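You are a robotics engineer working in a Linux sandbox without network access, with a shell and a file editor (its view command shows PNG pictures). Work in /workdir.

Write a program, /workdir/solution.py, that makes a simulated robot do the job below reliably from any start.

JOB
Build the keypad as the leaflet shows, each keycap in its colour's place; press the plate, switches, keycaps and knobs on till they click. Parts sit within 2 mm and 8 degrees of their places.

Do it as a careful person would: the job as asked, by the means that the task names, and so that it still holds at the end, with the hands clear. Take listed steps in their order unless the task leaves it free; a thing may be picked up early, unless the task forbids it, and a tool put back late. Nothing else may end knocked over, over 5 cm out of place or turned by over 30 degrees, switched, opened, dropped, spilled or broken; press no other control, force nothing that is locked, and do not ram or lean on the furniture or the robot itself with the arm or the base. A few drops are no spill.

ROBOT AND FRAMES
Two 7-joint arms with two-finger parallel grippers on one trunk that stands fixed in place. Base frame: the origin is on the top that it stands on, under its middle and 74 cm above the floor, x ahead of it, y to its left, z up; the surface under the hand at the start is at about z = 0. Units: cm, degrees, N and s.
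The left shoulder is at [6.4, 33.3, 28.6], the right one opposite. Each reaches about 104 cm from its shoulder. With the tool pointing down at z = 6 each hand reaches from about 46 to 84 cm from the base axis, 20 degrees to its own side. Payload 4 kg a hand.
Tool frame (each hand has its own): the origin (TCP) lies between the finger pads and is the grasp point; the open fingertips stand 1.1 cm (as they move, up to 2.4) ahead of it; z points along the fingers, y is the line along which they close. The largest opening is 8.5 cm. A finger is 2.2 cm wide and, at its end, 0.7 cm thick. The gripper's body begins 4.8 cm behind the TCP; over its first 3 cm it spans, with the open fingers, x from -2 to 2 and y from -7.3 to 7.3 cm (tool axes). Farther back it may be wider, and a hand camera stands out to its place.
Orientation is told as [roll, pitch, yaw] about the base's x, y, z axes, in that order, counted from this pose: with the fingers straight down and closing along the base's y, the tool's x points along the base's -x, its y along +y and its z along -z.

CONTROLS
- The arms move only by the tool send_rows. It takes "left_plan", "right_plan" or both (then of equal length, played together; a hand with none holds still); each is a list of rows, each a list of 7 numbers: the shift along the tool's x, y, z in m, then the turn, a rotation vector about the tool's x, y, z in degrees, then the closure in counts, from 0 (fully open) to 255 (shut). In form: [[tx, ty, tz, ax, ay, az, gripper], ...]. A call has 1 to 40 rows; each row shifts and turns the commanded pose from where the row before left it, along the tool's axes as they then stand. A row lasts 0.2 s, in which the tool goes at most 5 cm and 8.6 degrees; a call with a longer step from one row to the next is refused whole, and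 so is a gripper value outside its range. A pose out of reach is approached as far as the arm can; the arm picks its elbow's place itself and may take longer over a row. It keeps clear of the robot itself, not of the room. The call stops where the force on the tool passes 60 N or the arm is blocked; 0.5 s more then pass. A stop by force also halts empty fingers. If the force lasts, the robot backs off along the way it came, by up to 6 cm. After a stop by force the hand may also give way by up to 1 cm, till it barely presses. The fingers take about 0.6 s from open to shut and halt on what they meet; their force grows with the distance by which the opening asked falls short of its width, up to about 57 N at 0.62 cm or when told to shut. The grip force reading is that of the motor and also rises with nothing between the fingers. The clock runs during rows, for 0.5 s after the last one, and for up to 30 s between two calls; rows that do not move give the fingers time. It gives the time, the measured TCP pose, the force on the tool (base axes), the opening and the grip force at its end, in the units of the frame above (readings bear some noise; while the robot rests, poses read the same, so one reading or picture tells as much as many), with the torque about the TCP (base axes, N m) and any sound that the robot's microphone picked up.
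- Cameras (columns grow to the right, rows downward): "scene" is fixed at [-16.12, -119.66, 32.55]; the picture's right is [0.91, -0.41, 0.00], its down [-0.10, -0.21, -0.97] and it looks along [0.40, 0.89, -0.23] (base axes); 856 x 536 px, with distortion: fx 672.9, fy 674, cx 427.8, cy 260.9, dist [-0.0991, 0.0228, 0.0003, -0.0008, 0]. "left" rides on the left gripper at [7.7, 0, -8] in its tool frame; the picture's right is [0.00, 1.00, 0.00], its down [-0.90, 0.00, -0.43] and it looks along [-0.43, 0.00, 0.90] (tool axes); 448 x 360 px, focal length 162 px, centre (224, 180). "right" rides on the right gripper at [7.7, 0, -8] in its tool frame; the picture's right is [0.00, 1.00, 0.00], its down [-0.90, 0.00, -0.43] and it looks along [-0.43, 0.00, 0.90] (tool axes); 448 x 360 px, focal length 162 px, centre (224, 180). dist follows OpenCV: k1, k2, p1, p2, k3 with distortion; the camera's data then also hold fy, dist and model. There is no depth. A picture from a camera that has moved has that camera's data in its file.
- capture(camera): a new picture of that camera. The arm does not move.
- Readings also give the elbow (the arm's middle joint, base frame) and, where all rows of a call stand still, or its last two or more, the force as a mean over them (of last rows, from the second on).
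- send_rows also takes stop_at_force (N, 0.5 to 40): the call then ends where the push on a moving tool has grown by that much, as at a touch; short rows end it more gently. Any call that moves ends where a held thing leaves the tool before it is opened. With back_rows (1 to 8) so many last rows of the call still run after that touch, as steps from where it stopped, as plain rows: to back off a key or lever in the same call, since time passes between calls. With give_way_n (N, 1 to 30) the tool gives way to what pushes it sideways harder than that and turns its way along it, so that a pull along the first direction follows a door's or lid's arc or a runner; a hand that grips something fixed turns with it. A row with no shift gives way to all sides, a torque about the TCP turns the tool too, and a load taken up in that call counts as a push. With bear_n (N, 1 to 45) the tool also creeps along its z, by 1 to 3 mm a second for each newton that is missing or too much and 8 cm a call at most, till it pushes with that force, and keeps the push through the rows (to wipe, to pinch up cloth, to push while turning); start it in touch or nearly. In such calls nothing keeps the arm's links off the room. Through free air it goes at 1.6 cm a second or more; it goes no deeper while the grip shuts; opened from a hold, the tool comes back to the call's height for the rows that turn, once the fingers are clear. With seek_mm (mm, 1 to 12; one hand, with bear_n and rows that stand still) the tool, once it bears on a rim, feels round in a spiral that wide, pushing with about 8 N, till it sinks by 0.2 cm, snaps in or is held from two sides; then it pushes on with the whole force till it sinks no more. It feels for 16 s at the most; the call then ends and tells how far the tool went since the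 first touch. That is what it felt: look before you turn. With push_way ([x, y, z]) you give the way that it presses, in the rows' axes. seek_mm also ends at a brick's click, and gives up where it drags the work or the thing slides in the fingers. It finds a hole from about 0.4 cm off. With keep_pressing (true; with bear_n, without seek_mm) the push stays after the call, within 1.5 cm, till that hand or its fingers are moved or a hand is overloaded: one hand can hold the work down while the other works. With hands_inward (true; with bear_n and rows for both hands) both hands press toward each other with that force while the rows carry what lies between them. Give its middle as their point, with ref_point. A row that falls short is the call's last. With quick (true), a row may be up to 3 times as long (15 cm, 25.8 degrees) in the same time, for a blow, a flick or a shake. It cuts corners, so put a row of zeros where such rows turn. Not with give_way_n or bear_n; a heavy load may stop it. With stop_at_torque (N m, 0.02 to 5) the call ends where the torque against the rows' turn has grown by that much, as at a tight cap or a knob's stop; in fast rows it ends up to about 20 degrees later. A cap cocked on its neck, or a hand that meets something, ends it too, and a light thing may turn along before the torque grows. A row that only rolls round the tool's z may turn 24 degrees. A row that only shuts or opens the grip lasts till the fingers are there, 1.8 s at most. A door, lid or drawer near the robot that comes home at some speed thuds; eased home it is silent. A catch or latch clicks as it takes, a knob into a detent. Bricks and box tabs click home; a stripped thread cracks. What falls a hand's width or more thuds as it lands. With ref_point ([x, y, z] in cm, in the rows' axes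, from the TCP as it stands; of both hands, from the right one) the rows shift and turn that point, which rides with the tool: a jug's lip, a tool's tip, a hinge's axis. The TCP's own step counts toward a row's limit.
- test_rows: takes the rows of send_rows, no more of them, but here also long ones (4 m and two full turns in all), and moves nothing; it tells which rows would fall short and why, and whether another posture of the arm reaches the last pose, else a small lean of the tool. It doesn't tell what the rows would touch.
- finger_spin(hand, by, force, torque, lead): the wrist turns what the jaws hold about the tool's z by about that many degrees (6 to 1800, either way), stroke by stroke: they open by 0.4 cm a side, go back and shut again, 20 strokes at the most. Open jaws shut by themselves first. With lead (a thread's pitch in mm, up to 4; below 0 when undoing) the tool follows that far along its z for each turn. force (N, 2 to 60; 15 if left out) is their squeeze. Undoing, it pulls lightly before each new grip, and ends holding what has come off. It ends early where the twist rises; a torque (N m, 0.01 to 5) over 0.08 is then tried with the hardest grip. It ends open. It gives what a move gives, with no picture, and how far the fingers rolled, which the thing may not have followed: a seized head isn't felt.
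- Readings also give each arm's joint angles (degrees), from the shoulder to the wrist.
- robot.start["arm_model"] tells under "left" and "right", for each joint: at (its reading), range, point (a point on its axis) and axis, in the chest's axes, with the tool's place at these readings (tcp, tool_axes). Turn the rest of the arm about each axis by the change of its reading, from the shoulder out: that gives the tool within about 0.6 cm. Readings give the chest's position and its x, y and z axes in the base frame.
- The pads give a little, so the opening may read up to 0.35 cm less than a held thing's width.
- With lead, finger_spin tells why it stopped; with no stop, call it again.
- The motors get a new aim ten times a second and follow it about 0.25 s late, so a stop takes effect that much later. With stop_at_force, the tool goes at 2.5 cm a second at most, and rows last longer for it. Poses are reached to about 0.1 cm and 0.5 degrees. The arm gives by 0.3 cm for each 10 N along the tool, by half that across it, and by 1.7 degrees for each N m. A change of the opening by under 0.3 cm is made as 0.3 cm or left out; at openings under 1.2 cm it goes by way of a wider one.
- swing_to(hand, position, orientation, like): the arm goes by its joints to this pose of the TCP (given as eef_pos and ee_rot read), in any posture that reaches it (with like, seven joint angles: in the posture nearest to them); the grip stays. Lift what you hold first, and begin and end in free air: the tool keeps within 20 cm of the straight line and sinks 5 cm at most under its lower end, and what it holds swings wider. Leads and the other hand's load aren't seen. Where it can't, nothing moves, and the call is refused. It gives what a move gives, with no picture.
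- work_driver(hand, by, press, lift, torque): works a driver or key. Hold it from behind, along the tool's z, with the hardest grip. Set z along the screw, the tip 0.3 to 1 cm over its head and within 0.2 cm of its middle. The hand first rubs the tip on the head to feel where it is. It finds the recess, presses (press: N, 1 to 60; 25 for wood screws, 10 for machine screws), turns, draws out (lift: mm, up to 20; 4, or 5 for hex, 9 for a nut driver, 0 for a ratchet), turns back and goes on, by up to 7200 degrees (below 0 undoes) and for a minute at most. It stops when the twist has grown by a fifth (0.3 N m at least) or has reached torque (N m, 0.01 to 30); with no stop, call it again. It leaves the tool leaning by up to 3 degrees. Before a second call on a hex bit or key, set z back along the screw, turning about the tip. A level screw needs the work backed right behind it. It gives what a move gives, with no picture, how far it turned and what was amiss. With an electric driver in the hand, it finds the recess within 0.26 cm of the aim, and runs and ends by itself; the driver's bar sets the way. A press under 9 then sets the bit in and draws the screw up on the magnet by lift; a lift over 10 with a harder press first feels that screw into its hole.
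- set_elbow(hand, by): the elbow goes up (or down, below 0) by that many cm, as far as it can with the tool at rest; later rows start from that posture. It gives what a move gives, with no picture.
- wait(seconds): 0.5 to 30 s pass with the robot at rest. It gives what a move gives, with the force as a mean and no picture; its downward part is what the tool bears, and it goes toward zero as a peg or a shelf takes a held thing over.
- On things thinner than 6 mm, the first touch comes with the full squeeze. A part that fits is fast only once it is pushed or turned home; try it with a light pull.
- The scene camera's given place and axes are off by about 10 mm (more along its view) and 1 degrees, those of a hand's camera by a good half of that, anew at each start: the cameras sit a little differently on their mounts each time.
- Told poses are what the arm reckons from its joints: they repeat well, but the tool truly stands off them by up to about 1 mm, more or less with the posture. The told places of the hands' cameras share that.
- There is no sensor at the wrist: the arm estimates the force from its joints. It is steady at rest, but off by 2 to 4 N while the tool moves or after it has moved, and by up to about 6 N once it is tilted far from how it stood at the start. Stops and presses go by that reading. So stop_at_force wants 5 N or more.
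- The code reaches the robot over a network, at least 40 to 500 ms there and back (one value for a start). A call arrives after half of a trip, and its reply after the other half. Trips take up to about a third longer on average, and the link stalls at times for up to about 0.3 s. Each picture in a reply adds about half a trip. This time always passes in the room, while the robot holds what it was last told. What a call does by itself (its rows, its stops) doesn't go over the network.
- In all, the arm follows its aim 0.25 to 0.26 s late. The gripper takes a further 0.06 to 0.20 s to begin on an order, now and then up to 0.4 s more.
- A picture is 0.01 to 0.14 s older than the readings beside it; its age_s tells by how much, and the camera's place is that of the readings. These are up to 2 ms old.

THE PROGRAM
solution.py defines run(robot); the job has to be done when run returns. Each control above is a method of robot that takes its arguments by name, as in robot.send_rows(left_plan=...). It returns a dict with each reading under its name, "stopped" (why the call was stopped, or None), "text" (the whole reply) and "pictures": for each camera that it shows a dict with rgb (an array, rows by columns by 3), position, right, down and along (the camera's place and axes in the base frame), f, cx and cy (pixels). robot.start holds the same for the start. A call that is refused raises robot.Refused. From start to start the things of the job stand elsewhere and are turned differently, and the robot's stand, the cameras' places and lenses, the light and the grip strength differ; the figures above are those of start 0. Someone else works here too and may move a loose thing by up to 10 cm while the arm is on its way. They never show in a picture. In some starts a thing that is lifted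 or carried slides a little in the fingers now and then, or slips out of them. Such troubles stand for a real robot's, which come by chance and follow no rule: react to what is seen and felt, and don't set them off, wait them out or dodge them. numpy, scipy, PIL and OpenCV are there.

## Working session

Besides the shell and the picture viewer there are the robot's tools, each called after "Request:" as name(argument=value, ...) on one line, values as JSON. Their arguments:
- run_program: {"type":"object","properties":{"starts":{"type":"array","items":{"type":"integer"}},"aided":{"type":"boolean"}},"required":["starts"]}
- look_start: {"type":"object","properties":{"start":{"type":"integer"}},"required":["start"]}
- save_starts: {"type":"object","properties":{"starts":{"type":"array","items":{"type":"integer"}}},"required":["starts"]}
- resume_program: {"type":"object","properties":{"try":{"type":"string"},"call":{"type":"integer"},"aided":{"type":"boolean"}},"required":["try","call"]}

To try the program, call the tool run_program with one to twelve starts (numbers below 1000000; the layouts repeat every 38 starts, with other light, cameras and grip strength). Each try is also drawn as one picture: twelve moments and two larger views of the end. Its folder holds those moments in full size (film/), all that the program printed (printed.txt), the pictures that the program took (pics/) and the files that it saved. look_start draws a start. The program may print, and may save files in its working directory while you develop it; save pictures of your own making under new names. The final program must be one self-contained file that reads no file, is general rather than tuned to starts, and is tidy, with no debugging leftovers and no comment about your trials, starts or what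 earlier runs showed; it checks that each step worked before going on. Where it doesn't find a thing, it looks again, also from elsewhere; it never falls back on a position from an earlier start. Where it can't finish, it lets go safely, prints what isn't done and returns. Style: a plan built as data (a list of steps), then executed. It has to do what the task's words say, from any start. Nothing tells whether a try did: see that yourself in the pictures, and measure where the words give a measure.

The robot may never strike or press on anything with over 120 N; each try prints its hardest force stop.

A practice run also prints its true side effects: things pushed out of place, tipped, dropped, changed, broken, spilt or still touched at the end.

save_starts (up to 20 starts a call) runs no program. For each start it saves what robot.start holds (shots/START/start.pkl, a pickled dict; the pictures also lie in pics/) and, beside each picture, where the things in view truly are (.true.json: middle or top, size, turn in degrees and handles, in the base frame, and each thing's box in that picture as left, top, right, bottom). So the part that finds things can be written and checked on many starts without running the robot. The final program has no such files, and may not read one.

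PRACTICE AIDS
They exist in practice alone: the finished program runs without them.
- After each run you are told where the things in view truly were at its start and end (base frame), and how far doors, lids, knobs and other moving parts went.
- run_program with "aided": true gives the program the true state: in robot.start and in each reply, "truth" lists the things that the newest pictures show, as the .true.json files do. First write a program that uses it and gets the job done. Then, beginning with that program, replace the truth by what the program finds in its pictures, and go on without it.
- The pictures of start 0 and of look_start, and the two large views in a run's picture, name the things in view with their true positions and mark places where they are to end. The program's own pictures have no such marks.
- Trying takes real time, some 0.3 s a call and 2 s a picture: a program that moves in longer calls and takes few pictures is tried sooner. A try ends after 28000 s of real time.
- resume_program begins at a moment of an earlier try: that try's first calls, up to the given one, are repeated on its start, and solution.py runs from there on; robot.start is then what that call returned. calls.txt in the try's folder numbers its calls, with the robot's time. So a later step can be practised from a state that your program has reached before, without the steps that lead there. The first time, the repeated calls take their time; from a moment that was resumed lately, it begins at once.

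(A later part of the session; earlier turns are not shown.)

```bash
cd /workdir && cat src/70_job.py
```

```text
# ---------------------------------------------------------------- looking round

LOOKOUTS = ((25, -43), (25, -25), (25, -62), (30, -5), (20, -45))
# Each hand's views of its half of the kit, as (x, y, distance, the heading of its camera) in the kit's frame
SURVEYS = {
    "right": [(7.3, y, 20, 0) for y in (-32, -17, -2, 13)]
    + [(6.3, y, 15, yaw) for y, yaw in ((13, 90), (11, 180), (7, 270), (-11, 270), (-13, 180), (-9, 90))]
    + [(-5.7, y, 20, 90) for y in (-2, -17, -32)],
    "left": [(-5.7, y, 20, 180) for y in (41, 27, 13)]
    + [(6.3, y, 15, yaw) for y, yaw in ((10, 180), (10, 270), (13, 340), (14, 90), (13, 20))]
    + [(8.3, y, 20, 0) for y in (27, 41)]}
SLANTS = ((0, 0, 1), (-0.3, 0.35, 1), (0.2, -0.4, 1))       # from where it looks, each time that it looks again


def toward(way, yaw=None):
    """Rates views by how near they come from a direction, and with the camera toward a heading."""
    return lambda ways, stances: 1.5 * degrees_of(ways @ unit(way)) + (
        0 if yaw is None else 0.6 * degrees_of(stances[:, :, 0] @ turn(Z, yaw) @ X))


def afresh(shots, place):
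    """Rates views by how well they look down aslant on a place, from another side than shots."""
    used = [unit(shot.camera[:3, 3] - place) for shot in shots]
    return lambda ways, stances: 1.2 * np.maximum(np.abs(degrees_of(ways[:, 2]) - 37) - 8, 0) + sum(
        70 * np.exp(-(degrees_of(ways @ way) / 42) ** 2) for way in used)


def endwise(axis):
    """Rates views by how well they show either end of a thing."""
    return lambda ways, stances: 2 * np.maximum(degrees_of(np.abs(ways @ axis)), 42)


class Scout:
    """Moves the hands round the bench and finds the parts on it. One hand works while the other is parked."""

    def __init__(self, robot):
        self.sounds = []        # of parts that go home or come off
        self.hands = [Hand(robot, "right", pose((14, -68, 26), facing(0)), self.sounds),
                      Hand(robot, "left", pose((29, 17, 26), facing(90)), self.sounds)]     # the working one first
        self.bench = Bench([hand.chain.shoulder for hand in self.hands])

    def air(self, hand, without=None, parked=False):
        """The room in which a hand travels."""
        other = self.hands[hand is self.hands[0]]
        return Room(self.bench.ground() + self.bench.things(without) + self.bench.blankets(without) + other.body(parked))

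    def park(self, hand):
        if hand.miss(hand.park) > 3:
            hand.travel(self.air(hand), hand.park)

    def use(self, hand):
        if hand is not self.hands[0]:
            self.hands.reverse()
        self.park(self.hands[1])

    def look(self, target, distance, cost, hands=None, part=None):
        """A picture of target by the hand that gets the best view, or None."""
        for hiding in (self.bench.clutter, []):
            blinds = Room(self.bench.blinds(part).things + hiding)
            views = [(rating + 30 * self.hands.index(hand), hand, T) for hand in hands or self.hands
                     for rating, T in itertools.islice(hand.viewpoints(
                         target, distance, cost, self.air(hand, parked=True), blinds), 6)]
            if views:
                break
        for _, hand, T in sorted(views, key=lambda view: view[0]):
            try:
                self.use(hand)
                hand.travel(self.air(hand), T)
                hand.grip(Hand.WIDE)
                return Shot(hand)
            except Refusal:
                continue
            except Trouble as trouble:
                print("on the way to a view:", trouble)
                break
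        return None

    def survey(self, hand, slant):
        shots = [self.look(apply(self.bench.kit, (x, y, 1)), distance, toward(np.add(slant, 0.015 * x * X), yaw), [hand])
                 for x, y, distance, yaw in SURVEYS[hand.name]]
        return [shot for shot in shots if shot]

    def find_kit(self):
        """The rough poses of the long parts."""
        for x, y in LOOKOUTS:
            shot = self.look(np.array([x, y, 0.0]), 36, toward(Z))
            poses = {kind.name: shot and spot_long_part(kind.name, shot, kind.level) for kind in (CASE, CIRCUIT_BOARD, PLATE)}
            if all(T is not None for T in poses.values()):
                return poses
        raise Trouble("the kit isn't to be seen")

    def get_to_know(self):
        """Finds the kit, how the cameras sit, the leaflet and the parts. Gives the keycaps' colours in their order."""
        for hand in self.hands:
            x, y, z = hand.aim[:3, 3]
            hand.line(pose((min(x, 33), y, max(z, 26)), hand.aim[:3, :3]), 3.0)
        poses, doubt, shots = self.find_kit(), spread((1, 1, 0.04), (0.1, 0.1, 2)), []
        for slant in SLANTS:
            sure = True
            for hand in sorted(self.hands, key=lambda hand: hand.name, reverse=True):
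                self.bench.lay_out(poses)
                shots += self.survey(hand, slant)
                poses, sightings = calibrate(hand, [shot for shot in shots if shot.hand is hand], poses,
                                             dict.fromkeys(poses, doubt))
                doubt, sure = spread((0.07, 0.07, 0.04), 0.1), sure and len(sightings) >= 5
            self.bench.lay_out(poses)
            foot = self.bench.map_out(shots)
            colours = foot is not None and read_colours(shots, foot)
            if sure and colours:
                self.bench.take_stock(shots)
                return colours
        raise Trouble("the kit or the leaflet can't be made out")

    def search_round(self, place):
        """Takes stock of what lies round a place."""
        shots = []
        for x, y in ((1, 1), (-1, 1), (-1, -1), (1, -1), (0, 0)):
            shots.append(self.look(np.r_[place[:2] + 3 * np.array([x, y]), 1.5], 19, toward((0.25 * x, 0.25 * y, 1))))
        self.bench.take_stock([shot for shot in shots if shot])

    def search_all(self, slant):
        """Takes stock of the whole bench, with the nooks at the leaflet's ends."""
        shots = [shot for hand in list(self.hands) for shot in self.survey(hand, slant)]
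        for side, x in itertools.product((1, -1), (-0.4, 0)):
            nook = apply(self.bench.feet[0], (3, side * (LEAFLET_WIDTH / 2 + 1.5), 1))
            shots.append(self.look(nook, 16, toward((x, 0.15 * side, 1))))
        self.bench.take_stock([shot for shot in shots if shot])

    def sight_long(self, part, guess, doubt, shot):
        """What a picture tells of a long part that may be hidden in places, or None."""
        hiding = Room([solid for other in self.bench.built() + self.bench.loose
                       if other.kind and other.kind is not part.kind and other.place[2] > guess[2, 3] - 0.1
                       for solid in other.solids(0.05)])
        sighting = sight_rims(shot, part.kind.name, guess, doubt, lambda points: hiding.hides(shot.camera[:3, 3], points, 0))
        return sighting if sighting.match > 0.5 else None

    def sight_keypad(self, shot):
        """The keypad's pose, as the topmost of its long parts shows in a picture."""
        top = self.bench.topmost()
        for doubt in (spread((0.15, 0.15, 0.04), (0.1, 0.2, 0.5)), spread((0.5, 0.5, 0.04), (0.1, 0.2, 1.5))):
            guess = self.bench.keypad @ top.pose
            sighting = shot and self.sight_long(top, guess, doubt, shot)
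            self.bench.astray = not sighting
            if sighting:
                T = fuse([sighting], guess, doubt) @ inverse(top.pose)
                self.bench.keypad = pose(np.r_[T[:2, 3], CASE.level], turn(Z, heading(T[:3, 0])))
                return T
        raise Trouble("the keypad isn't where it should be")

    def find_keypad(self):
        """Looks for the keypad from high above, and then from near."""
        top, shot = self.bench.topmost(), self.look(self.bench.keypad[:3, 3], 34, toward(Z))
        T = shot and spot_long_part(top.kind.name, shot, CASE.level + top.place[2])
        if T is not None and np.linalg.norm((T - self.bench.keypad)[:2, 3]) > 0.7:
            self.bench.keypad = T @ inverse(top.pose)
        self.sight_keypad(self.look(apply(self.bench.keypad, 2.5 * Z), 18, toward(Z)))

    def guesses(self, part):
        """Where a long part may lie, with the covariance: where it was, then where views from high above show it."""
        yield part.pose, spread((0.3, 0.3, 0.2), (1, 1, 1.5))
        for aside in (0, 10, -10):
            shot = self.look(part.place + aside * Y + self.hands[0].chance.normal(0, 2, 3), 34, toward(Z), part=part)
            T = shot and spot_long_part(part.kind.name, shot, 2.0)
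            if T is not None:
                yield T, spread((1, 1, 0.8), (4, 10, 2))

    def inspect_long(self, part):
        """The pose of a long part, as two new pictures show it, or None."""
        for guess, doubt in self.guesses(part):
            shots = [self.look(apply(guess, (0, y, 0.5)), 16, toward(Z), part=part) for y in (4, -4)]
            sightings = [find_rims(shot, part.kind.name, guess, doubt) for shot in shots if shot]
            best = max(sightings, key=lambda sighting: sighting.match, default=None)
            if best and best.match > 0.5:
                T = fuse([best], guess, doubt)
                sightings = [sight_rims(s.shot, part.kind.name, T, spread(0.15, (1, 2, 1))) for s in sightings]
                return fuse([s for s in sightings if s.match > 0.5] or [best], guess, doubt)
        return None

    def inspect_small(self, part):
        """The small part at a place, as new pictures from near show it, or None."""
        room, shots, found = self.bench.blinds(part), [], None
        for _ in range(3):
            shot = self.look(part.place, 12, afresh(shots, part.place), self.hands[:1] if shots else None, part)
            for earlier in shots if shot else ():
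                colours = {part.colour, main_hue([earlier, shot], part.place)} - {None}
                options = [(SWITCH, None), (KNOB, None)] + [(KEYCAP, colour) for colour in sorted(colours)]
                found = found or recognise(options, part.place, [earlier, shot], room, 6, part.kind)
            shots += [shot] if shot else []
            if found:
                break
        if found and found.kind is KNOB:
            if not socket_end(found.pose, shots):
                shots += filter(None, [self.look(found.place, 12, endwise(found.pose[:3, 2]), part=part)])
            if socket_end(found.pose, shots) < 0:
                found.pose = found.pose @ pose(R=turn(X, 180))
        return found

    def inspect(self, part):
        """Looks closely at a loose part and corrects what is known of it. Tells whether it is there."""
        if part.long:
            T = self.inspect_long(part)
            if T is None:
                raise Trouble(f"the {part.kind.name} isn't to be seen")
            part.pose = T
            return True
        found = self.inspect_small(part)
        if found:
            part.kind, part.colour, part.pose = found.kind, found.colour, self.bench.settled(found.kind, found.pose)
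            return True
        self.bench.loose.remove(part)
        if part.kind:
            self.search_round(part.place)
        return False


# ---------------------------------------------------------------- the job

@dataclass
class Step:
    """One part, and its place along the keypad."""
    kind: object
    along: float = 0.0
    colour: str = None

    @property
    def home(self):
        return pose((0, self.along, HOLDS[self.kind].home))

    def __str__(self):
        return " ".join(filter(None, (self.colour, self.kind.name, f"at {self.along:+.1f}" * bool(self.along))))


def leaflet_steps(colours):
    return ([Step(CIRCUIT_BOARD), Step(PLATE)] + [Step(SWITCH, y) for y in KEYS]
            + [Step(KEYCAP, y, colour) for y, colour in zip(KEYS, colours)] + [Step(KNOB, y) for y in SHAFTS])


class Builder(Scout):
    """Fits the parts."""

    ATTEMPTS = 12       # of moves for one part

    def __init__(self, robot):
        super().__init__(robot)
        self.steps = leaflet_steps([None] * len(KEYS))      # what is still to do
        self.held = None        # the part in the working hand, and the move that took it
        self.chosen = None      # the part that it works on
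        self.slants = []        # the searches of the whole bench that are left for this step
        self.ruled_out = []     # what was looked at for this step, and is something else

    @property
    def clicked(self):
        """Whether the chosen part has been heard to go home."""
        return self.sounds[-1:] in (["snap"], ["click"])

    def above(self, hand, T):
        return hover(T, hand.opening, Room(self.bench.blankets(self.held and self.held[0])), hand.load)

    def surplus(self, part):
        """Whether more such parts are known than are needed, so that one of them must be something else."""
        return sum(alike(part, other) for other in self.bench.loose) > sum(alike(part, step) for step in self.steps)

    def suitable(self, step):
        """Yields the parts for a step, each just looked at. Where it knows none, it searches for them."""
        home, seen = (self.bench.keypad @ step.home)[:3, 3], []
        while len(seen) < 30:
            parts = [part for part in self.bench.loose if part not in seen + self.ruled_out
                     and (alike(part, step) or not step.kind.long and self.surplus(part))]
            if parts:
                part = min(parts, key=lambda part: (
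                    not alike(part, step), part.colour != step.colour, part.kind is None,
                    np.linalg.norm(part.place - home) > 2.5, len(part.failures) > 1, part.tilt > 40, -part.place[1]))
                seen.append(part)
                if self.inspect(part) and alike(part, step):
                    yield part
                else:
                    self.ruled_out.append(part)
            elif self.slants and not any(alike(part, step) for part in self.bench.loose):
                self.search_all(self.slants.pop(0))
                self.ruled_out, seen = [], []
            else:
                break

    def sits(self, part, step):
        """Whether a part lies in its seat, so low that only a press is missing."""
        home = self.bench.keypad @ step.home
        if part.long:
            ends = apply(inverse(home) @ part.pose, [10 * Y, -10 * Y])
            return np.abs(np.abs(ends[:, :2]) - 10 * Y[:2]).max() < 0.3 and ends[:, 2].max() < 0.45
        off = difference(part.kind.symmetric(part.pose, home), home)
        return (np.linalg.norm(off[:2]) < 0.3 and off[2] < HOLDS[part.kind].caught + 0.15
                and np.degrees(np.linalg.norm(off[3:])) < 18)

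    def measure(self, part, guess, doubt, shot, shifts=(0,), least=2.2):
        """The pose of a part near a guess, in one picture. It may also stand higher by one of the shifts."""
        if part.long:
            sightings = [self.sight_long(part, shifted(guess, shift * Z), doubt, shot) for shift in shifts]
            if any(sightings):
                return fuse([max(filter(None, sightings), key=lambda s: s.match)], guess, doubt)
        else:
            room = self.bench.blinds(part)
            fits = [refine(part.kind, part.colour, [shot], guess, doubt, room, shifted(guess, shift * Z))
                    for shift in shifts]
            fit = max(fits, key=lambda fit: fit.score + 0.3 * (fit is fits[0]))
            if fit.score > least:
                return fit.pose
        raise Trouble(f"the {part.kind.name} isn't where it should be")

    def take(self, part, move):
        hand, name = move.hand, part.kind.name
        self.use(hand)
        part.pose, part.presses = move.start, 0
        T = part.pose @ move.grip
        part.failures.append(T)
        hand.grip(move.opening)
        hand.travel(self.air(hand), self.above(hand, T), T)
        doubt = spread((0.12, 0.12, 0.03), (0.3, 0.3, 0.5) if part.long else (1, 1, 2.5))
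        seen = self.measure(part, part.pose, doubt, Shot(hand))
        if apart(seen, part.pose)[0] > 0.35:
            raise Trouble(f"the {name} has moved")
        part.pose = seen
        T = part.pose @ move.grip
        hand.reach(self.above(hand, T), 0.1)
        if hand.feel(T, 8, 0.3):
            if hand.miss(T) > 0.25:
                raise Trouble(f"the fingers meet something by the {name}")
        elif hand.miss(T) > 0.1:
            hand.reach(T, 0.1)
        grip = inverse(part.pose) @ hand.pose
        if not hand.pinch(move.width, move.hold.width):
            raise Trouble(f"the fingers miss the {name}")
        grip[:3, 3] -= grip[:3, 1] * (grip[:3, 1] @ (grip[:3, 3] - move.grip[:3, 3]))      # they have centred it
        self.held, move.grip = (part, move), grip
        hand.load = apply(inverse(grip), part.kind.points)
        hand.line(self.above(hand, shifted(hand.aim, 0.3 * Z)), 1.0)

    def let_go(self, hand):
        """Opens the fingers and lifts them clear."""
        hand.grip(hand.opening + 0.85)
        self.held, hand.load = None, NOTHING
        hand.line(self.above(hand, hand.aim), 1.0)

    def lay_down(self, part, move, goal):
        hand, T = move.hand, goal @ move.grip
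        hand.travel(self.air(hand, part), self.above(hand, T), T)
        hand.feel(T, 6, 0.3)
        self.let_go(hand)

    def aim_at_seat(self, part, move, seat):
        """Holds a part beside the keypad and measures both in one picture. Gives the part's pose at home."""
        hand, T = move.hand, self.bench.keypad @ seat @ move.grip
        over, aside = self.above(hand, T), self.bench.keypad[:3, 0] * (6.0 if part.long else 4.5)
        try:
            hand.travel(self.air(hand, part), hand.chain.within(shifted(over, aside)), over, T)
        except Refusal:
            hand.travel(self.air(hand, part), hand.chain.within(shifted(over, -aside)), over, T)
        shot, axes, guess = Shot(hand), np.kron(np.eye(2), hand.pose[:3, :3]), hand.pose @ inverse(move.grip)
        play = (spread((0.2, 0.05, 0.1), (2, 3, 0.3)) if part.long else
                spread((0.05, 0.03, 0.05), (3 if part.kind is SWITCH else 1.5, 3, 1)))
        doubt = axes @ play @ axes.T + spread((0, 0, 0.13), 0)        # a part that slides, slides down
        part.pose = self.measure(part, guess, doubt, shot, (0, -0.3, 0.25), 1.2)
        if part.kind is KNOB:
            part.pose = KNOB.symmetric(part.pose, guess)
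        move.grip = inverse(part.pose) @ hand.pose
        hand.load = apply(inverse(move.grip), part.kind.points)
        return self.sight_keypad(shot) @ seat

    def insert(self, part, move):
        """Sets a held part into its seat."""
        hand, hold, seat = move.hand, move.hold, inverse(self.bench.keypad) @ move.goal

        def caught():
            return (hand.pose @ inverse(move.grip))[2, 3] - home[2, 3] <= hold.caught or self.clicked

        for _ in range(3 if part.long else 1):
            home = self.aim_at_seat(part, move, seat)
            T = home @ move.grip
            hand.line(self.above(hand, T))
            hand.reach(shifted(T, Z * (hold.caught + 0.65)), 0.06)
            hand.feel(shifted(T, -0.05 * Z), 6, 0.12)
            if not caught() and part.kind is not SWITCH:
                hand.bear(10, seek_mm=3)
                hand.ease()
            if caught():
                part.pose = shifted(home, Z * 0.2 * (part.kind in (SWITCH, PLATE)))
                return
            hand.line(self.above(hand, hand.aim), 1.0)
        raise Trouble(f"the {part.kind.name} doesn't go in")

    def press(self, hand, sideways, slide):
        """Presses down, harder each time, until a part clicks.

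        It gives up once the arm's give has turned so much of the force sideways, or the fingers have slid so far.
        """
        before, heights = hand.force, []
        for force in (10, 16, 21, 26, 32, 38, 45):
            if self.clicked or hand.bear(force):
                break
            heights.append(hand.pose[2, 3])
            if np.linalg.norm((hand.force - before)[:2]) > sideways or heights[0] - heights[-1] > slide:
                break
        hand.ease()

    def press_with_fingertips(self, part, step):
        """The nearer arm is the stiffer one and does the hard pressing; a switch is light enough for either."""
        home = self.bench.keypad @ step.home
        planner = Planner(self.bench, self.hands, part, home)
        top = apply(home, Z * (part.kind.points[:, 2].max() + max(part.place[2] - home[2, 3], 0.1)))
        overlap = 0.25 if part.kind is SWITCH else (0.0, -0.12, 0.12)[part.presses % 3]
        near, far = sorted(self.hands, key=lambda hand: np.linalg.norm(top - hand.chain.shoulder))
        for hand in list(self.hands) if part.kind is SWITCH else (near, far):
            T = planner.fingertip_pose(hand, top, overlap)
            if T is not None:
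                self.use(hand)
                hand.grip(0)
                hand.travel(self.air(hand), self.above(hand, T), T)
                hand.reach(shifted(T, 0.7 * Z), 0.08)
                hand.feel(shifted(T, -0.4 * Z), 6, 0.15)
                self.press(hand, 20 if hand is near else 7, 0.35)
                hand.line(self.above(hand, hand.aim), 1.0)
                if self.clicked or hand is near:
                    break

    def mount(self, part, move, step):
        """Takes a part to the keypad and lets it go there, a keycap or knob after as much of a press as the grip bears."""
        hand = move.hand
        self.insert(part, move)
        if part.kind in (KEYCAP, KNOB) and not self.clicked:
            hand.grip(move.width - 0.6)
            self.press(hand, 6, 0.17)
        self.let_go(hand)
        if self.clicked:
            return
        hand.grip(max(hand.opening, 4.0))
        shot = Shot(hand)
        if part.long:
            part.pose = self.measure(part, part.pose, spread((0.1, 0.1, 0.25), (2, 2, 0.5)), shot)
        else:
            self.sight_keypad(shot)
            part.pose = self.measure(part, part.pose, spread(0.1, 5), shot)
        if not self.sits(part, step):
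            raise Trouble(f"the {part.kind.name} doesn't sit right")

    def dislodge(self, planner):
        """Pushes a small part that no grasp gets at out into the open. Tells whether there was a way to."""
        part, shove = planner.part, None if planner.part.long else planner.shove()
        part.failures.clear()
        if shove:
            hand, T, shift = shove
            self.use(hand)
            hand.grip(0)
            hand.travel(self.air(hand), self.above(hand, T), T)
            if not hand.feel(T, 6, 0.3) or hand.miss(T) < 0.25:
                hand.feel(shifted(T, shift), 7, 0.3)
                part.pose = shifted(part.pose, (hand.pose - T)[:3, 3] * (0.95, 0.95, 0))
            hand.line(self.above(hand, hand.aim), 1.0)
        return bool(shove)

    def put_back(self, part, move):
        """Lays a held part where it lay; failing that, it sets it down where the hand is."""
        hand = move.hand
        try:
            hand.line(self.above(hand, shifted(hand.aim, 0.3 * Z)), 1.0)
            self.lay_down(part, move, move.start)
            part.pose = move.start
        except Trouble:
            if self.held and hand.holds:
                hand.feel(shifted(hand.aim, -Z * apply(hand.aim, hand.load)[:, 2].min()), 6, 0.3)

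    def recover(self):
        """Gets the working hand clear and empty."""
        hand = self.hands[0]
        hand.ease()
        if self.held and not self.clicked:
            part, move = self.held
            hand.send([hand.aim])
            if hand.holds:
                self.put_back(part, move)
            if self.held:
                part.pose = pose(np.r_[(hand.pose @ inverse(move.grip))[:2, 3], move.start[2, 3]], move.start[:3, :3])
        tips = apply(hand.pose, finger_points(round(hand.opening, 1)))
        if self.held or Room(self.bench.blankets()).gap(tips) < 0.3:
            self.let_go(hand)

    def advance(self, step):
        """Makes one move toward a step. Tells whether the chosen part is then fitted."""
        blocked = []
        if self.bench.astray:
            self.find_keypad()
        for part in self.suitable(step):
            self.chosen = part
            if part.presses > 2 or not self.sits(part, step):
                planner = Planner(self.bench, self.hands, part, self.bench.keypad @ step.home)
                move = planner.first_move(part.pose)
                if move is None:
                    blocked.append(planner)
                    continue
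                self.take(part, move)
                if move.rest is not None:
                    self.lay_down(part, move, move.goal)
                    part.pose = move.rest
                    part.failures.clear()
                    return False
                self.mount(part, move, step)
            if part.kind is not CIRCUIT_BOARD and not self.clicked:
                self.press_with_fingertips(part, step)
                if not self.clicked:
                    part.presses += 1
                    raise Trouble(f"the {part.kind.name} doesn't click")
            return True
        if any(self.dislodge(planner) for planner in blocked):
            return False
        raise Trouble(f"no hand gets at the {step.kind.name}" if blocked else f"the {step.kind.name} isn't to be found")

    def fit(self, step):
        """Does a step, or raises Trouble."""
        self.chosen, self.slants, self.ruled_out = None, list(SLANTS), []
        self.sounds.clear()
        for _ in range(self.ATTEMPTS):
            try:
                done = self.advance(step)
            except Trouble as trouble:
                print(f"{step}: {trouble}")
                with contextlib.suppress(Trouble):
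                    self.recover()
                done = self.clicked
            if done and self.chosen:
                self.bench.loose.remove(self.chosen)
                self.bench.fitted.append(Part(step.kind, step.colour, step.home))
                return
        raise Trouble(f"the {step} can't be fitted")

    def build(self):
        self.steps = leaflet_steps(self.get_to_know())
        while self.steps:
            self.fit(self.steps[0])
            del self.steps[0]

    def withdraw(self):
        """Lets go and takes both hands clear of the work."""
        with contextlib.suppress(Trouble):
            self.recover()
        for hand in self.hands:
            with contextlib.suppress(Trouble):
                self.park(hand)


def run(robot):
    builder = Builder(robot)
    try:
        builder.build()
    except Trouble as trouble:
        print(trouble)
    builder.withdraw()
    print("not done: " + ", ".join(map(str, builder.steps)) if builder.steps else "the keypad is built")
```

```bash
cd /workdir && cat src/00_head.py src/10_geom.py src/20_arm.py
```

```text
"""Builds the keypad of the leaflet with two arms and their hand cameras.

Lengths are in cm, angles in degrees, poses are 4 x 4 matrices in the base frame.
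"""
import contextlib
import functools
import itertools
import re
from dataclasses import dataclass, field

import cv2
import numpy as np
from scipy import ndimage
from scipy.spatial.transform import Rotation


class Trouble(Exception):
    """A step can't be done the way it was begun."""


class Refusal(Trouble):
    """A move can't be made; nothing has moved."""


# ---------------------------------------------------------------- geometry

X, Y, Z = np.eye(3)
DOWN = np.diag([-1.0, 1.0, -1.0])       # the tool's axes with the fingers straight down


def unit(v):
    v = np.asarray(v, float)
    return v / np.linalg.norm(v, axis=-1, keepdims=True)


def spin(vector):
    """The rotation matrix of a rotation vector in radians."""
    return cv2.Rodrigues(np.asarray(vector, float).reshape(3, 1))[0]


def turn(axis, degrees):
    return spin(unit(axis) * np.radians(degrees))


def rotvec(R):
    return Rotation.from_matrix(R).as_rotvec()


def degrees_of(cosine):
    return np.degrees(np.arccos(np.clip(cosine, -1, 1)))


def angle(a, b):
    return degrees_of(unit(a) @ unit(b))


def pose(position=(0, 0, 0), R=np.eye(3)):
    T = np.eye(4)
    T[:3, :3], T[:3, 3] = R, position
    return T


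def inverse(T):
    return pose(-T[:3, :3].T @ T[:3, 3], T[:3, :3].T)


def apply(T, points):
    return np.asarray(points, float) @ T[:3, :3].T + T[:3, 3]


def shifted(T, by):
    return pose(T[:3, 3] + by, T[:3, :3])


def nudged(T, step):
    """T shifted by step[:3] and turned about its origin by step[3:] (radians), in the outer frame."""
    return pose(T[:3, 3] + step[:3], spin(step[3:]) @ T[:3, :3])


def difference(A, B):
    """The step that nudges B into A."""
    return np.r_[A[:3, 3] - B[:3, 3], rotvec(A[:3, :3] @ B[:3, :3].T)]


def apart(A, B):
    """Distance and angle between two poses."""
    step = difference(A, B)
    return np.linalg.norm(step[:3]), np.degrees(np.linalg.norm(step[3:]))


def heading(v):
    return np.degrees(np.arctan2(v[1], v[0]))


def corners(low, high):
    return np.array(list(itertools.product(*zip(low, high))), float)


class Box:
    """An obstacle between two corners that are given in a frame; a radius rounds its upright edges."""

    def __init__(self, frame, low, high, radius=0.0):
        self.pose, self.half = frame @ pose(np.add(low, high) / 2), np.abs(np.subtract(high, low)) / 2
        self.radius, self.corners = radius, apply(frame, corners(low, high))

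    def distance(self, points):
        d = np.abs((points - self.pose[:3, 3]) @ self.pose[:3, :3]) - self.half
        a, b, up = d[:, 0] + self.radius, d[:, 1] + self.radius, d[:, 2]
        side = np.hypot(np.maximum(a, 0), np.maximum(b, 0)) + np.minimum(np.maximum(a, b), 0) - self.radius
        return np.hypot(np.maximum(side, 0), np.maximum(up, 0)) + np.minimum(np.maximum(side, up), 0)

    def entry(self, eye, rays):
        """How far along each ray from eye the box begins; infinite where the ray misses it."""
        eye, rays = (eye - self.pose[:3, 3]) @ self.pose[:3, :3], rays @ self.pose[:3, :3] + 1e-9
        ends = np.stack([(-self.half - eye) / rays, (self.half - eye) / rays])
        enter, leave = ends.min(0).max(-1), ends.max(0).min(-1)
        return np.where((enter < leave) & (leave > 0), enter, np.inf)


def rod(a, b, radius):
    along = unit(b - a)
    side = unit(np.cross(along, X if abs(along[0]) < 0.9 else Y))
    frame = pose(a, np.c_[side, np.cross(along, side), along])
    return Box(frame, (-radius, -radius, -radius / 2), (radius, radius, np.linalg.norm(b - a) + radius / 2), radius)


def skin(low, high, spacing):
    """Points on the faces of a box."""
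    ticks = [np.linspace(a, b, int(np.ceil((b - a) / spacing)) + 1) for a, b in zip(low, high)]
    points = np.stack(np.meshgrid(*ticks), -1).reshape(-1, 3)
    return points[(np.isclose(points, low) | np.isclose(points, high)).any(1)]


class Room:
    """A set of obstacles."""

    def __init__(self, things):
        self.things = list(things)
        self.low = np.array([thing.corners.min(0) for thing in self.things]).reshape(-1, 3)
        self.high = np.array([thing.corners.max(0) for thing in self.things]).reshape(-1, 3)

    def distance(self, points, far=2.0):
        """How far each point lies from the nearest obstacle, up to far."""
        flat = points.reshape(-1, 3)
        gaps = np.full(len(flat), far)
        if len(flat):
            near = (flat.min(0) - self.high < far).all(1) & (self.low - flat.max(0) < far).all(1)
            for i in np.flatnonzero(near):
                gaps = np.minimum(gaps, self.things[i].distance(flat))
        return gaps.reshape(points.shape[:-1])

    def gap(self, points, far=2.0):
        return self.distance(points, far).min(initial=far)

    def hides(self, eye, points, slack):
        """Which points lie more than slack behind an obstacle, as seen from eye."""
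        hidden = np.zeros(len(points), bool)
        if len(points):
            ends = np.vstack([points, eye])
            rays, lengths = unit(points - eye), np.linalg.norm(points - eye, axis=1)
            for i in np.flatnonzero((ends.min(0) < self.high).all(1) & (self.low < ends.max(0)).all(1)):
                hidden |= self.things[i].entry(eye, rays) < lengths - slack
        return hidden


# ---------------------------------------------------------------- the arms

def tip_reach(opening):
    """How far the fingertips stand ahead of the TCP: the fingers swing on 5.7 cm links."""
    return 2.45 - 5.715 + np.sqrt(5.715 ** 2 - (opening / 2 - 0.485) ** 2)


def mirrored(points):
    return np.vstack([points, points * (1, -1, 1)])


def thickness(depth):
    """How thick a finger is, so far back from its tip."""
    return 0.75 + 0.35 * depth


@functools.lru_cache(None)
def finger_points(opening):
    """Points on both finger pads, in the tool frame."""
    x, across, depth = skin((-1.1, 0, 0), (1.1, 1, 3.2), 0.4).T
    return mirrored(np.c_[x, opening / 2 + across * thickness(depth), tip_reach(opening) - depth])


@functools.lru_cache(None)
def palm_points(opening):
    """Points on the gripper behind the pads, its fittings and the hand's camera, in the tool frame."""
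    tip, inner = tip_reach(opening), opening / 2
    pivot, joint = np.array([0, 3.06, -8.3]), np.array([0, inner + 2.52, tip - 5.1])
    knuckle = pivot + 3.18 * turn(X, -56.2) @ unit(joint - pivot)
    bars = [np.linspace(a, b, 7)[:, None] + skin((-1.4, -0.45, -0.45), (1.4, 0.45, 0.45), 1.4)
            for a, b in ((pivot, knuckle), (knuckle, joint), (joint, np.array([0, inner + 1.4, tip - 3.6])))]
    links = np.vstack([*np.vstack(bars), skin((-2.0, inner, -8.0), (2.0, inner + 1.4, tip - 3.8), 1.0)])
    return np.vstack([mirrored(links), skin((-3.8, -4.2, -14.2), (3.8, 4.2, -8.0), 2.1),
                      skin((-5.5, -2.0, -11.0), (-3.8, 2.0, -8.0), 1.4),
                      skin((3.8, -5.0, -17.0), (7.6, 5.0, -14.2), 1.7),
                      skin((6.6, -1.4, -10.6), (9.8, 1.4, -7.3), 1.1)])


def facing(yaw, lean=0.0, side=0.0):
    """The tool's axes with its camera toward the heading yaw, and the wrist leaning away from the camera."""
    return turn(Z, yaw + 180) @ turn(Y, lean) @ turn(X, side) @ DOWN


NOTHING = np.empty((0, 3))
EYE = np.array([7.7, 0.0, -8.0])        # the hand's camera in the tool frame
SIGHTS = np.array([turn(Y, -ahead) @ turn(X, aside) @ Z for ahead, aside in (    # clear of the open fingers
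    (48, 0), (28, 0), (10, 0), (-8, 0), (-6, 32), (-6, -32), (16, 30), (16, -30))])
STANCES = np.array([facing(yaw, lean, side) for yaw in range(0, 360, 15)
                    for lean in (-25, -12, 0, 12, 25) for side in (-15, 0, 15)])


class Chain:
    """The kinematics of one arm; joint angles are in radians."""

    MARGIN = np.radians([8, 8, 8, 2.0, 20, 8, 10])
    SPAN = (25.3, 72.6)         # how near to and how far from the shoulder the wrist works

    def __init__(self, model, chest):
        self.at = np.radians(model["at"])
        self.low, self.high = np.radians(model["range"]).T
        self.limits = self.low + self.MARGIN, self.high - self.MARGIN
        self.points = np.array(model["point"]) + chest
        self.axes = unit(model["axis"])
        self.tool = pose(np.array(model["tcp"]) + chest,
                         Rotation.from_matrix(np.array(model["tool_axes"]).T).as_matrix())
        self.shoulder = np.r_[self.points[0, :2], self.points[1, 2]]
        self.upper = np.linalg.norm(self.points[3] - self.points[1])
        self.fore = np.linalg.norm(self.points[5] - self.points[3])
        self.hand = np.linalg.norm(self.tool[:3, 3] - self.points[5])
        _, _, axes = self.forward(np.zeros(7))
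        self.sense = np.sign(axes.sum(1))       # each joint's way round, with the arm upright

    def forward(self, q):
        """The tool's pose, and a point and the direction of each joint's axis."""
        R, t = np.eye(3), np.zeros(3)
        points, axes = np.empty((7, 3)), np.empty((7, 3))
        for i, (point, axis) in enumerate(zip(self.points, self.axes)):
            points[i], axes[i] = R @ point + t, R @ axis
            R = R @ spin(axis * (q[i] - self.at[i]))
            t = points[i] - R @ point
        return pose(t, R) @ self.tool, points, axes

    def step(self, q, T, free=np.ones(7)):
        """The smallest change of the free joints toward a pose, and the error before it."""
        now, points, axes = self.forward(q)
        J = np.vstack([np.cross(axes, now[:3, 3] - points).T / 100, axes.T]) * free
        error = difference(T, now) * (0.01, 0.01, 0.01, 1, 1, 1)
        return q + J.T @ np.linalg.solve(J @ J.T + 1e-6 * np.eye(6), error), np.linalg.norm(error)

    def comfortable(self, q):
        """Clear of the joints' ends, and of a straight elbow or wrist."""
        inside = np.all(q > self.limits[0]) and np.all(q < self.limits[1])
        return inside and q[3] > np.radians(16) and q[5] > np.radians(11)

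    def solve(self, T):
        """A comfortable posture for a pose, or None. Where the hand's roll runs out, the elbow swings aside."""
        q = self.posture(T, 0)
        if q is not None and abs(q[6]) > self.limits[1][6]:
            others = [self.posture(T, swivel) for swivel in (16, -16)]
            q = min(others, key=lambda q: np.inf if q is None else abs(q[6]))
        return q if q is not None and self.comfortable(q) else None

    def posture(self, T, swivel):
        """The elbow-up posture for a pose, with the upper arm rolled by swivel, or None."""
        reach = T[:3, 3] - self.hand * T[:3, 2] - self.shoulder
        span = np.linalg.norm(reach)
        bend = (span ** 2 - self.upper ** 2 - self.fore ** 2) / (2 * self.upper * self.fore)
        if not np.cos(self.high[3]) < bend < 0.98:
            return None
        bend, roll = np.arccos(bend), np.radians(swivel)
        out, side = self.fore * np.sin(bend) * np.array([np.cos(roll), np.sin(roll)])
        level = np.linalg.norm(reach[:2])
        if abs(side) >= level:
            return None
        pan = np.arctan2(reach[1], reach[0]) - np.arcsin(side / level)
        lift = (np.arctan2(np.sqrt(level ** 2 - side ** 2), reach[2])
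                - np.arctan2(out, self.upper + self.fore * np.cos(bend)))
        W = (spin(Z * pan) @ spin(Y * lift) @ spin(Z * roll) @ spin(Y * bend)).T @ T[:3, :3] @ turn(Z, 180)
        q = self.sense * [pan, lift, roll, bend, np.arctan2(W[1, 2], W[0, 2]),
                          np.arccos(np.clip(W[2, 2], -1, 1)), np.arctan2(W[2, 1], -W[2, 0])]
        for _ in range(8):
            q, error = self.step(q, T, np.array([1, 1, 0, 1, 1, 1, 1]))
            if error < 2e-4:
                return q
        return None

    def span(self, T):
        return np.linalg.norm(T[:3, 3] - self.hand * T[:3, 2] - self.shoulder)

    def within(self, T):
        """T, drawn in or out where it would take the wrist out of its reach."""
        reach = T[:3, 3] - self.hand * T[:3, 2] - self.shoulder
        level = np.sqrt(max(np.clip(np.linalg.norm(reach), *self.SPAN) ** 2 - reach[2] ** 2, 1.0))
        return shifted(T, unit(reach * (1, 1, 0)) * (level - np.linalg.norm(reach[:2])))

    def raised(self, T, height):
        return T if T[2, 3] >= height else self.within(shifted(T, Z * (height - T[2, 3])))

    def follow(self, q, poses):
        """The postures in which the arm runs through poses, or None where it can't."""
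        postures = []
        for T in poses:
            for _ in range(3):
                q, error = self.step(q, T)
            if error > 1e-3 or np.any(q < self.low + 0.01) or np.any(q > self.high - 0.01) or q[5] < np.radians(7):
                return None
            postures.append(q)
        return postures

    def approach(self, *poses):
        """A posture in the first of poses, from which the arm can go on straight through the others if any can."""
        q = self.solve(poses[-1])
        back = [T for A, B in zip(poses[::-1], poses[-2::-1]) for T in between(A, B, 1.0)]
        way = None if q is None else self.follow(q, back)
        return way[-1] if way else self.solve(poses[0])

    def sweep(self, start, end):
        """The postures on the way by the joints from one to another, and the tool's poses in them."""
        postures = np.linspace(start, end, int(np.abs(end - start).max() / np.radians(2.5)) + 2)
        return postures, [self.forward(q)[0] for q in postures]

    def links(self, q):
        """The shoulder, elbow, wrist and flange."""
        _, points, _ = self.forward(q)
        return self.shoulder, points[3], points[5], points[6]


def between(A, B, step, degrees=7.5):
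    """Poses on the straight way from A (left out) to B."""
    distance, turned = apart(A, B)
    count = max(1, int(np.ceil(max(distance / step, turned / degrees))))
    return [nudged(A, difference(B, A) * (i + 1) / count) for i in range(count)]


class Hand:
    """One arm with its gripper and camera."""

    LINK = 5.0          # the radius of the arm's links
    BERTH = 0.8         # how much wider the robot takes its own body to be
    WIDE = 8.5          # the largest opening

    def __init__(self, robot, name, park, sounds):
        self.robot, self.name, self.park, self.sounds = robot, name, park, sounds
        self.chain = Chain(robot.start["arm_model"][name], np.array(robot.start["chest position"]))
        self.read(robot.start)
        self.aim = self.pose            # the commanded pose
        self.counts = 0
        self.load = NOTHING             # points on what it holds, in the tool frame
        self.mount = np.eye(4)          # the camera's true pose in the frame of its told one
        self.calibrated = False
        self.woods = []                 # the tone of the wood in each picture of its camera
        self.chance = np.random.default_rng(0)

    def read(self, reply):
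        def get(key):
            return np.array(reply[f"{self.name}_{key}"], float)
        self.pose = pose(get("eef_pos"), Rotation.from_euler("xyz", get("ee_rot"), True).as_matrix() @ DOWN)
        self.q = np.radians(get("joint angles"))
        self.force, self.opening = get("wrist_force"), float(get("width"))

    def call(self, control, **arguments):
        try:
            reply = control(**arguments)
        except self.robot.Refused as refusal:
            raise Refusal(str(refusal)) from refusal
        self.sounds += re.findall("snap|click|pop", " ".join(re.findall("^heard.*", reply["text"], re.MULTILINE)))
        return reply

    def picture(self):
        return self.call(self.robot.capture, camera=self.name)["pictures"][self.name]

    def body(self, parked=False):
        """The arm as obstacles for the other one."""
        T, q = (self.park, self.chain.solve(self.park)) if parked else (self.pose, self.q)
        joints = self.chain.links(q)
        return [Box(T, (-6.5, -8.3, -17), (11, 8.3, 3.5))] + [
            rod(a, b, self.LINK + self.BERTH) for a, b in zip(joints, joints[1:])]

    def bulk_gap(self, T, q, room, opening):
        """The least gap between the room and the arm without its finger pads."""
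        shoulder, elbow, wrist, flange = self.chain.links(q)
        arm = np.vstack([np.linspace(shoulder, elbow, 9)[4:], np.linspace(elbow, wrist, 10),
                         np.linspace(wrist, flange, 7)])
        return min(room.gap(apply(T, palm_points(round(opening, 1)))), room.gap(arm, self.LINK + 2) - self.LINK)

    def gap(self, T, q, room, opening=None):
        """The least gap between the room and the arm with its load."""
        opening = self.opening if opening is None else opening
        tips = np.vstack([finger_points(round(opening, 1)), self.load])
        return min(room.gap(apply(T, tips)), self.bulk_gap(T, q, room, opening))

    def miss(self, T):
        """How far the fingertips or the load stand from where T would have them."""
        points = np.vstack([Z * tip_reach(self.opening), self.load])
        return np.linalg.norm(apply(self.pose, points) - apply(T, points), axis=1).max()

    def move(self, control, aim, **arguments):
        """Makes a call that takes the commanded pose to aim; tells why it stopped, if it did."""
        reply = self.call(control, **arguments)
        self.read(reply)
        stopped = reply["stopped"] or (f"the {self.name} arm falls short" if "out of reach" in reply["text"] else None)
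        self.aim = self.pose if stopped else aim
        if stopped and "left the tool" in stopped:
            raise Trouble("it slips out of the fingers")
        return stopped

    def send(self, poses, **options):
        """Runs one row for each pose; tells why it stopped, if it did."""
        for first in range(0, len(poses), 40):
            some = poses[first:first + 40]
            steps = [inverse(A) @ B for A, B in zip([self.aim] + some, some)]
            rows = [[*np.r_[T[:3, 3] / 100, np.degrees(rotvec(T[:3, :3]))].tolist(), self.counts] for T in steps]
            stopped = self.move(self.robot.send_rows, some[-1], **{f"{self.name}_plan": rows}, **options)
            if stopped:
                return stopped
        return None

    def land(self, stopped):
        """Ends a move through free air. The arm lands a little at random, so its aim is learnt by halves."""
        if stopped:
            raise Trouble(stopped)
        distance, turned = apart(self.pose, self.aim)
        share = 1.0 if distance > 0.2 or turned > 0.8 else 0.5
        self.aim = nudged(self.aim, share * difference(self.pose, self.aim))

    def run(self, poses):
        self.land(self.send(poses + poses[-1:]))

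    def swing(self, q):
        """Goes to a posture by the joints; in halves where that is too much for one call."""
        _, way = self.chain.sweep(self.q, q)
        places = np.array([T[:3, 3] for T in way])
        bow = np.linalg.norm(places - np.linspace(places[0], places[-1], len(way)), axis=1).max()
        if bow < 15 and places[:, 2].min() > places[(0, -1), 2].min() - 3.5:
            orientation = Rotation.from_matrix(way[-1][:3, :3] @ DOWN).as_euler("xyz", True)
            with contextlib.suppress(Refusal):
                self.land(self.move(self.robot.swing_to, way[-1], hand=self.name, position=places[-1].tolist(),
                                    orientation=orientation.tolist(), like=np.degrees(q).tolist()))
                return
        if np.abs(q - self.q).max() < np.radians(40):
            self.line(way[-1], 3.0)
            return
        half = (self.q + q) / 2
        self.swing(half)
        if np.abs(self.q - half).max() > np.radians(30):
            raise Trouble(f"the {self.name} arm takes another posture")
        self.swing(q)

    def line(self, T, step=2.0):
        self.run(between(self.aim, T, step))

    def reach(self, T, tolerance, step=1.0):
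        """Goes straight to T, and lands again until it stands within the tolerance."""
        self.line(T, step)
        for _ in range(4):
            if self.miss(T) < tolerance:
                break
            self.run([shifted(T, 0.3 * Z), T])
        if self.miss(T) > tolerance + 0.2:
            raise Trouble(f"the {self.name} hand falls short of its aim")

    def feel(self, T, force, step):
        """Goes straight toward T until it touches something. Tells whether it did."""
        return self.send(between(self.aim, T, step) + [T], stop_at_force=force) is not None

    def bear(self, force, **options):
        """Pushes straight down with a force."""
        return self.send([self.aim] * 6, bear_n=force, push_way=(-self.aim[2, :3]).tolist(), **options)

    def ease(self):
        """Ends a push by stages, so as not to pull: it has taken the commanded pose deeper than the tool."""
        for _ in range(5):
            if self.force[2] < 5:
                break
            self.bear(float(min(max(self.force[2] / 3, 2), 20)))
        self.aim = self.pose

    def grip(self, opening):
        counts = int(np.clip(round(255 * (1 - opening / self.WIDE)), 0, 255))
        if counts != self.counts:
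            self.counts = counts
            self.send([self.aim])

    @property
    def holds(self):
        """Whether something keeps the fingers wider than they are asked to be."""
        return self.opening > self.WIDE * (1 - self.counts / 255) + 0.07

    def pinch(self, width, least):
        """Shuts the fingers gently on a thing of that width at the most. Tells whether they hold it."""
        for opening in np.arange(width - 0.25, least - 0.3, -0.3):
            self.grip(opening)
            if self.holds:
                return self.opening < width + 0.5
        return False

    def clear(self, postures, way, room, need):
        return all(self.gap(way[i], postures[i], room) >= need for i in self.chance.permutation(len(way)))

    def detour(self, starts, ends, room, need):
        """Postures that lead by the joints from one of starts to one of ends, or None. Two trees grow till they meet."""
        def free(a, b):
            return self.clear(*self.chain.sweep(a, b), room, need)

        def nearest(tree, q):
            return min(tree, key=lambda branch: np.linalg.norm(branch[-1] - q))

        trees = [[q] for q in starts], [[q] for q in ends]
        for k, scatter in enumerate(np.radians(np.linspace(5, 50, 500))):
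            aim = starts[0] + (ends[0] - starts[0]) * self.chance.uniform() + self.chance.normal(0, scatter, 7)
            aim = np.clip(aim * (1, 1, 0.2, 1, 1, 1, 1), *self.chain.limits)
            branch = nearest(trees[k % 2], aim)
            via = branch[-1] + (aim - branch[-1]) * min(1, self.chance.uniform(0.3, 3) / np.abs(aim - branch[-1]).max())
            if free(branch[-1], via):
                trees[k % 2].append(branch + [via])
                out, back = (nearest(tree, via) for tree in trees)
                if free(out[-1], back[-1]):
                    stations = out + back[::-1]
                    for i in range(len(stations) - 2, 0, -1):
                        if free(stations[i - 1], stations[i + 1]):
                            del stations[i]
                    return stations
        return None

    def route(self, room, goal, q_goal, margin=0.5):
        """A way to goal that is clear of the room, or None.

        It goes straight to a pose, on by the joints through some postures, and then straight to goal.
        """
        spare = self.gap(goal, q_goal, room)
        if spare < -0.3:
            return None
        need = min(margin, self.gap(self.aim, self.q, room) - 0.1, spare - 0.1)
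        if np.abs(q_goal - self.q).max() < np.radians(50):
            way = between(self.aim, goal, 1.0, 4.0)
            postures = self.chain.follow(self.q, way)
            if postures and np.abs(postures[-1] - q_goal).max() < 0.25 and self.clear(postures, way, room, need):
                return self.aim, []
        ups, downs = [], []         # the poses over both ends, their postures, and the gap to keep from there on
        for height in (7.5, 9.0, 12.0, 16.0, 21.0, 27.0):
            for ends, T, q in ((ups, self.aim, self.q), (downs, goal, q_goal)):
                way = between(T, self.chain.raised(T, height), 1.5)
                postures = self.chain.follow(q, way)
                if postures and self.clear(postures, way, room, need):
                    ends.append((way[-1], postures[-1], min(margin + 0.8, self.gap(way[-1], postures[-1], room)) - 0.1))
            if ups and downs:
                (top, up, gap), (_, down, other_gap) = ups[-1], downs[-1]
                if self.clear(*self.chain.sweep(up, down), room, min(gap, other_gap)):
                    return top, [down]
        ups, downs = ups or [(self.aim, self.q, need)], downs or [(goal, q_goal, need)]
        wanted = min(max(end[2] for end in ends) for ends in (ups, downs)) - 0.1
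        stations = self.detour(*([q for _, q, gap in ends if gap > wanted] for ends in (ups, downs)), room, wanted)
        return stations and (next(top for top, up, _ in ups if up is stations[0]), stations[1:])

    def travel(self, room, goal, *onward):
        """Goes to goal, into a posture from which it can go on straight through the onward poses."""
        q_goal = self.chain.approach(goal, *onward)
        route = None if q_goal is None else self.route(room, goal, q_goal)
        if route is None:
            raise Refusal(f"the {self.name} hand finds no free way")
        top, stations = route
        if self.miss(top) > 0.3:
            self.line(top, 3.0)
        for q in stations:
            self.swing(q)
        if self.miss(goal) > 0.3 or apart(self.pose, goal)[1] > 1:
            self.line(goal, 3.0)

    def viewpoints(self, target, distance, cost, room, blinds):
        """Rated poses clear of the room from which the camera sees target past the blinds, the best first.

        cost(ways, stances) rates the unit vectors from target to the camera, and the tool's axes.
        """
        stances = np.repeat(STANCES, len(SIGHTS), 0)
        ways = -np.einsum("nij,nj->ni", stances, np.tile(SIGHTS, (len(STANCES), 1)))
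        turned = degrees_of((np.einsum("nij,ij->n", stances, self.aim[:3, :3]) - 1) / 2)
        ranges = np.array([1.0, 1.12, 1.25, 1.45, 1.7])[:, None]
        rating = cost(ways, stances) + 0.2 * turned + 0.35 * degrees_of(-stances[:, 2, 2]) + 40 * ranges
        eyes = target + distance * ranges[..., None] * ways
        spans = np.linalg.norm(eyes - stances @ (EYE + self.chain.hand * Z) - self.chain.shoulder, axis=-1)
        rating[(spans < self.chain.SPAN[0]) | (spans > self.chain.SPAN[1])] = np.inf
        order = np.argsort(rating, None)[:np.isfinite(rating).sum()]
        for first in range(0, min(len(order), 6000), 300):
            k, i = np.unravel_index(order[first:first + 300], rating.shape)
            places = eyes[k, i] - stances[i] @ EYE
            axis = places[:, None] - np.array([-1, 6, 12, 22, 31])[:, None] * stances[i, None, :, 2]
            free = (room.distance(axis, 6) > (1.5, 3.5, 4.5, 5.5, 5.5)).all(1)
            sight = target + np.linspace(0.15, 1, 12)[:, None] * (eyes[k, i] - target)[:, None]
            for n in np.flatnonzero(free & (blinds.distance(sight) > 0.6).all(1)):
                T = pose(places[n], stances[i[n]])
                q = self.chain.solve(T)
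                bent = q is not None and q[5] > np.radians(20)
                if bent and min(self.gap(T, q, room, opening) for opening in (self.WIDE, 2.0)) > 0.6:
                    yield rating[k[n], i[n]], T
```

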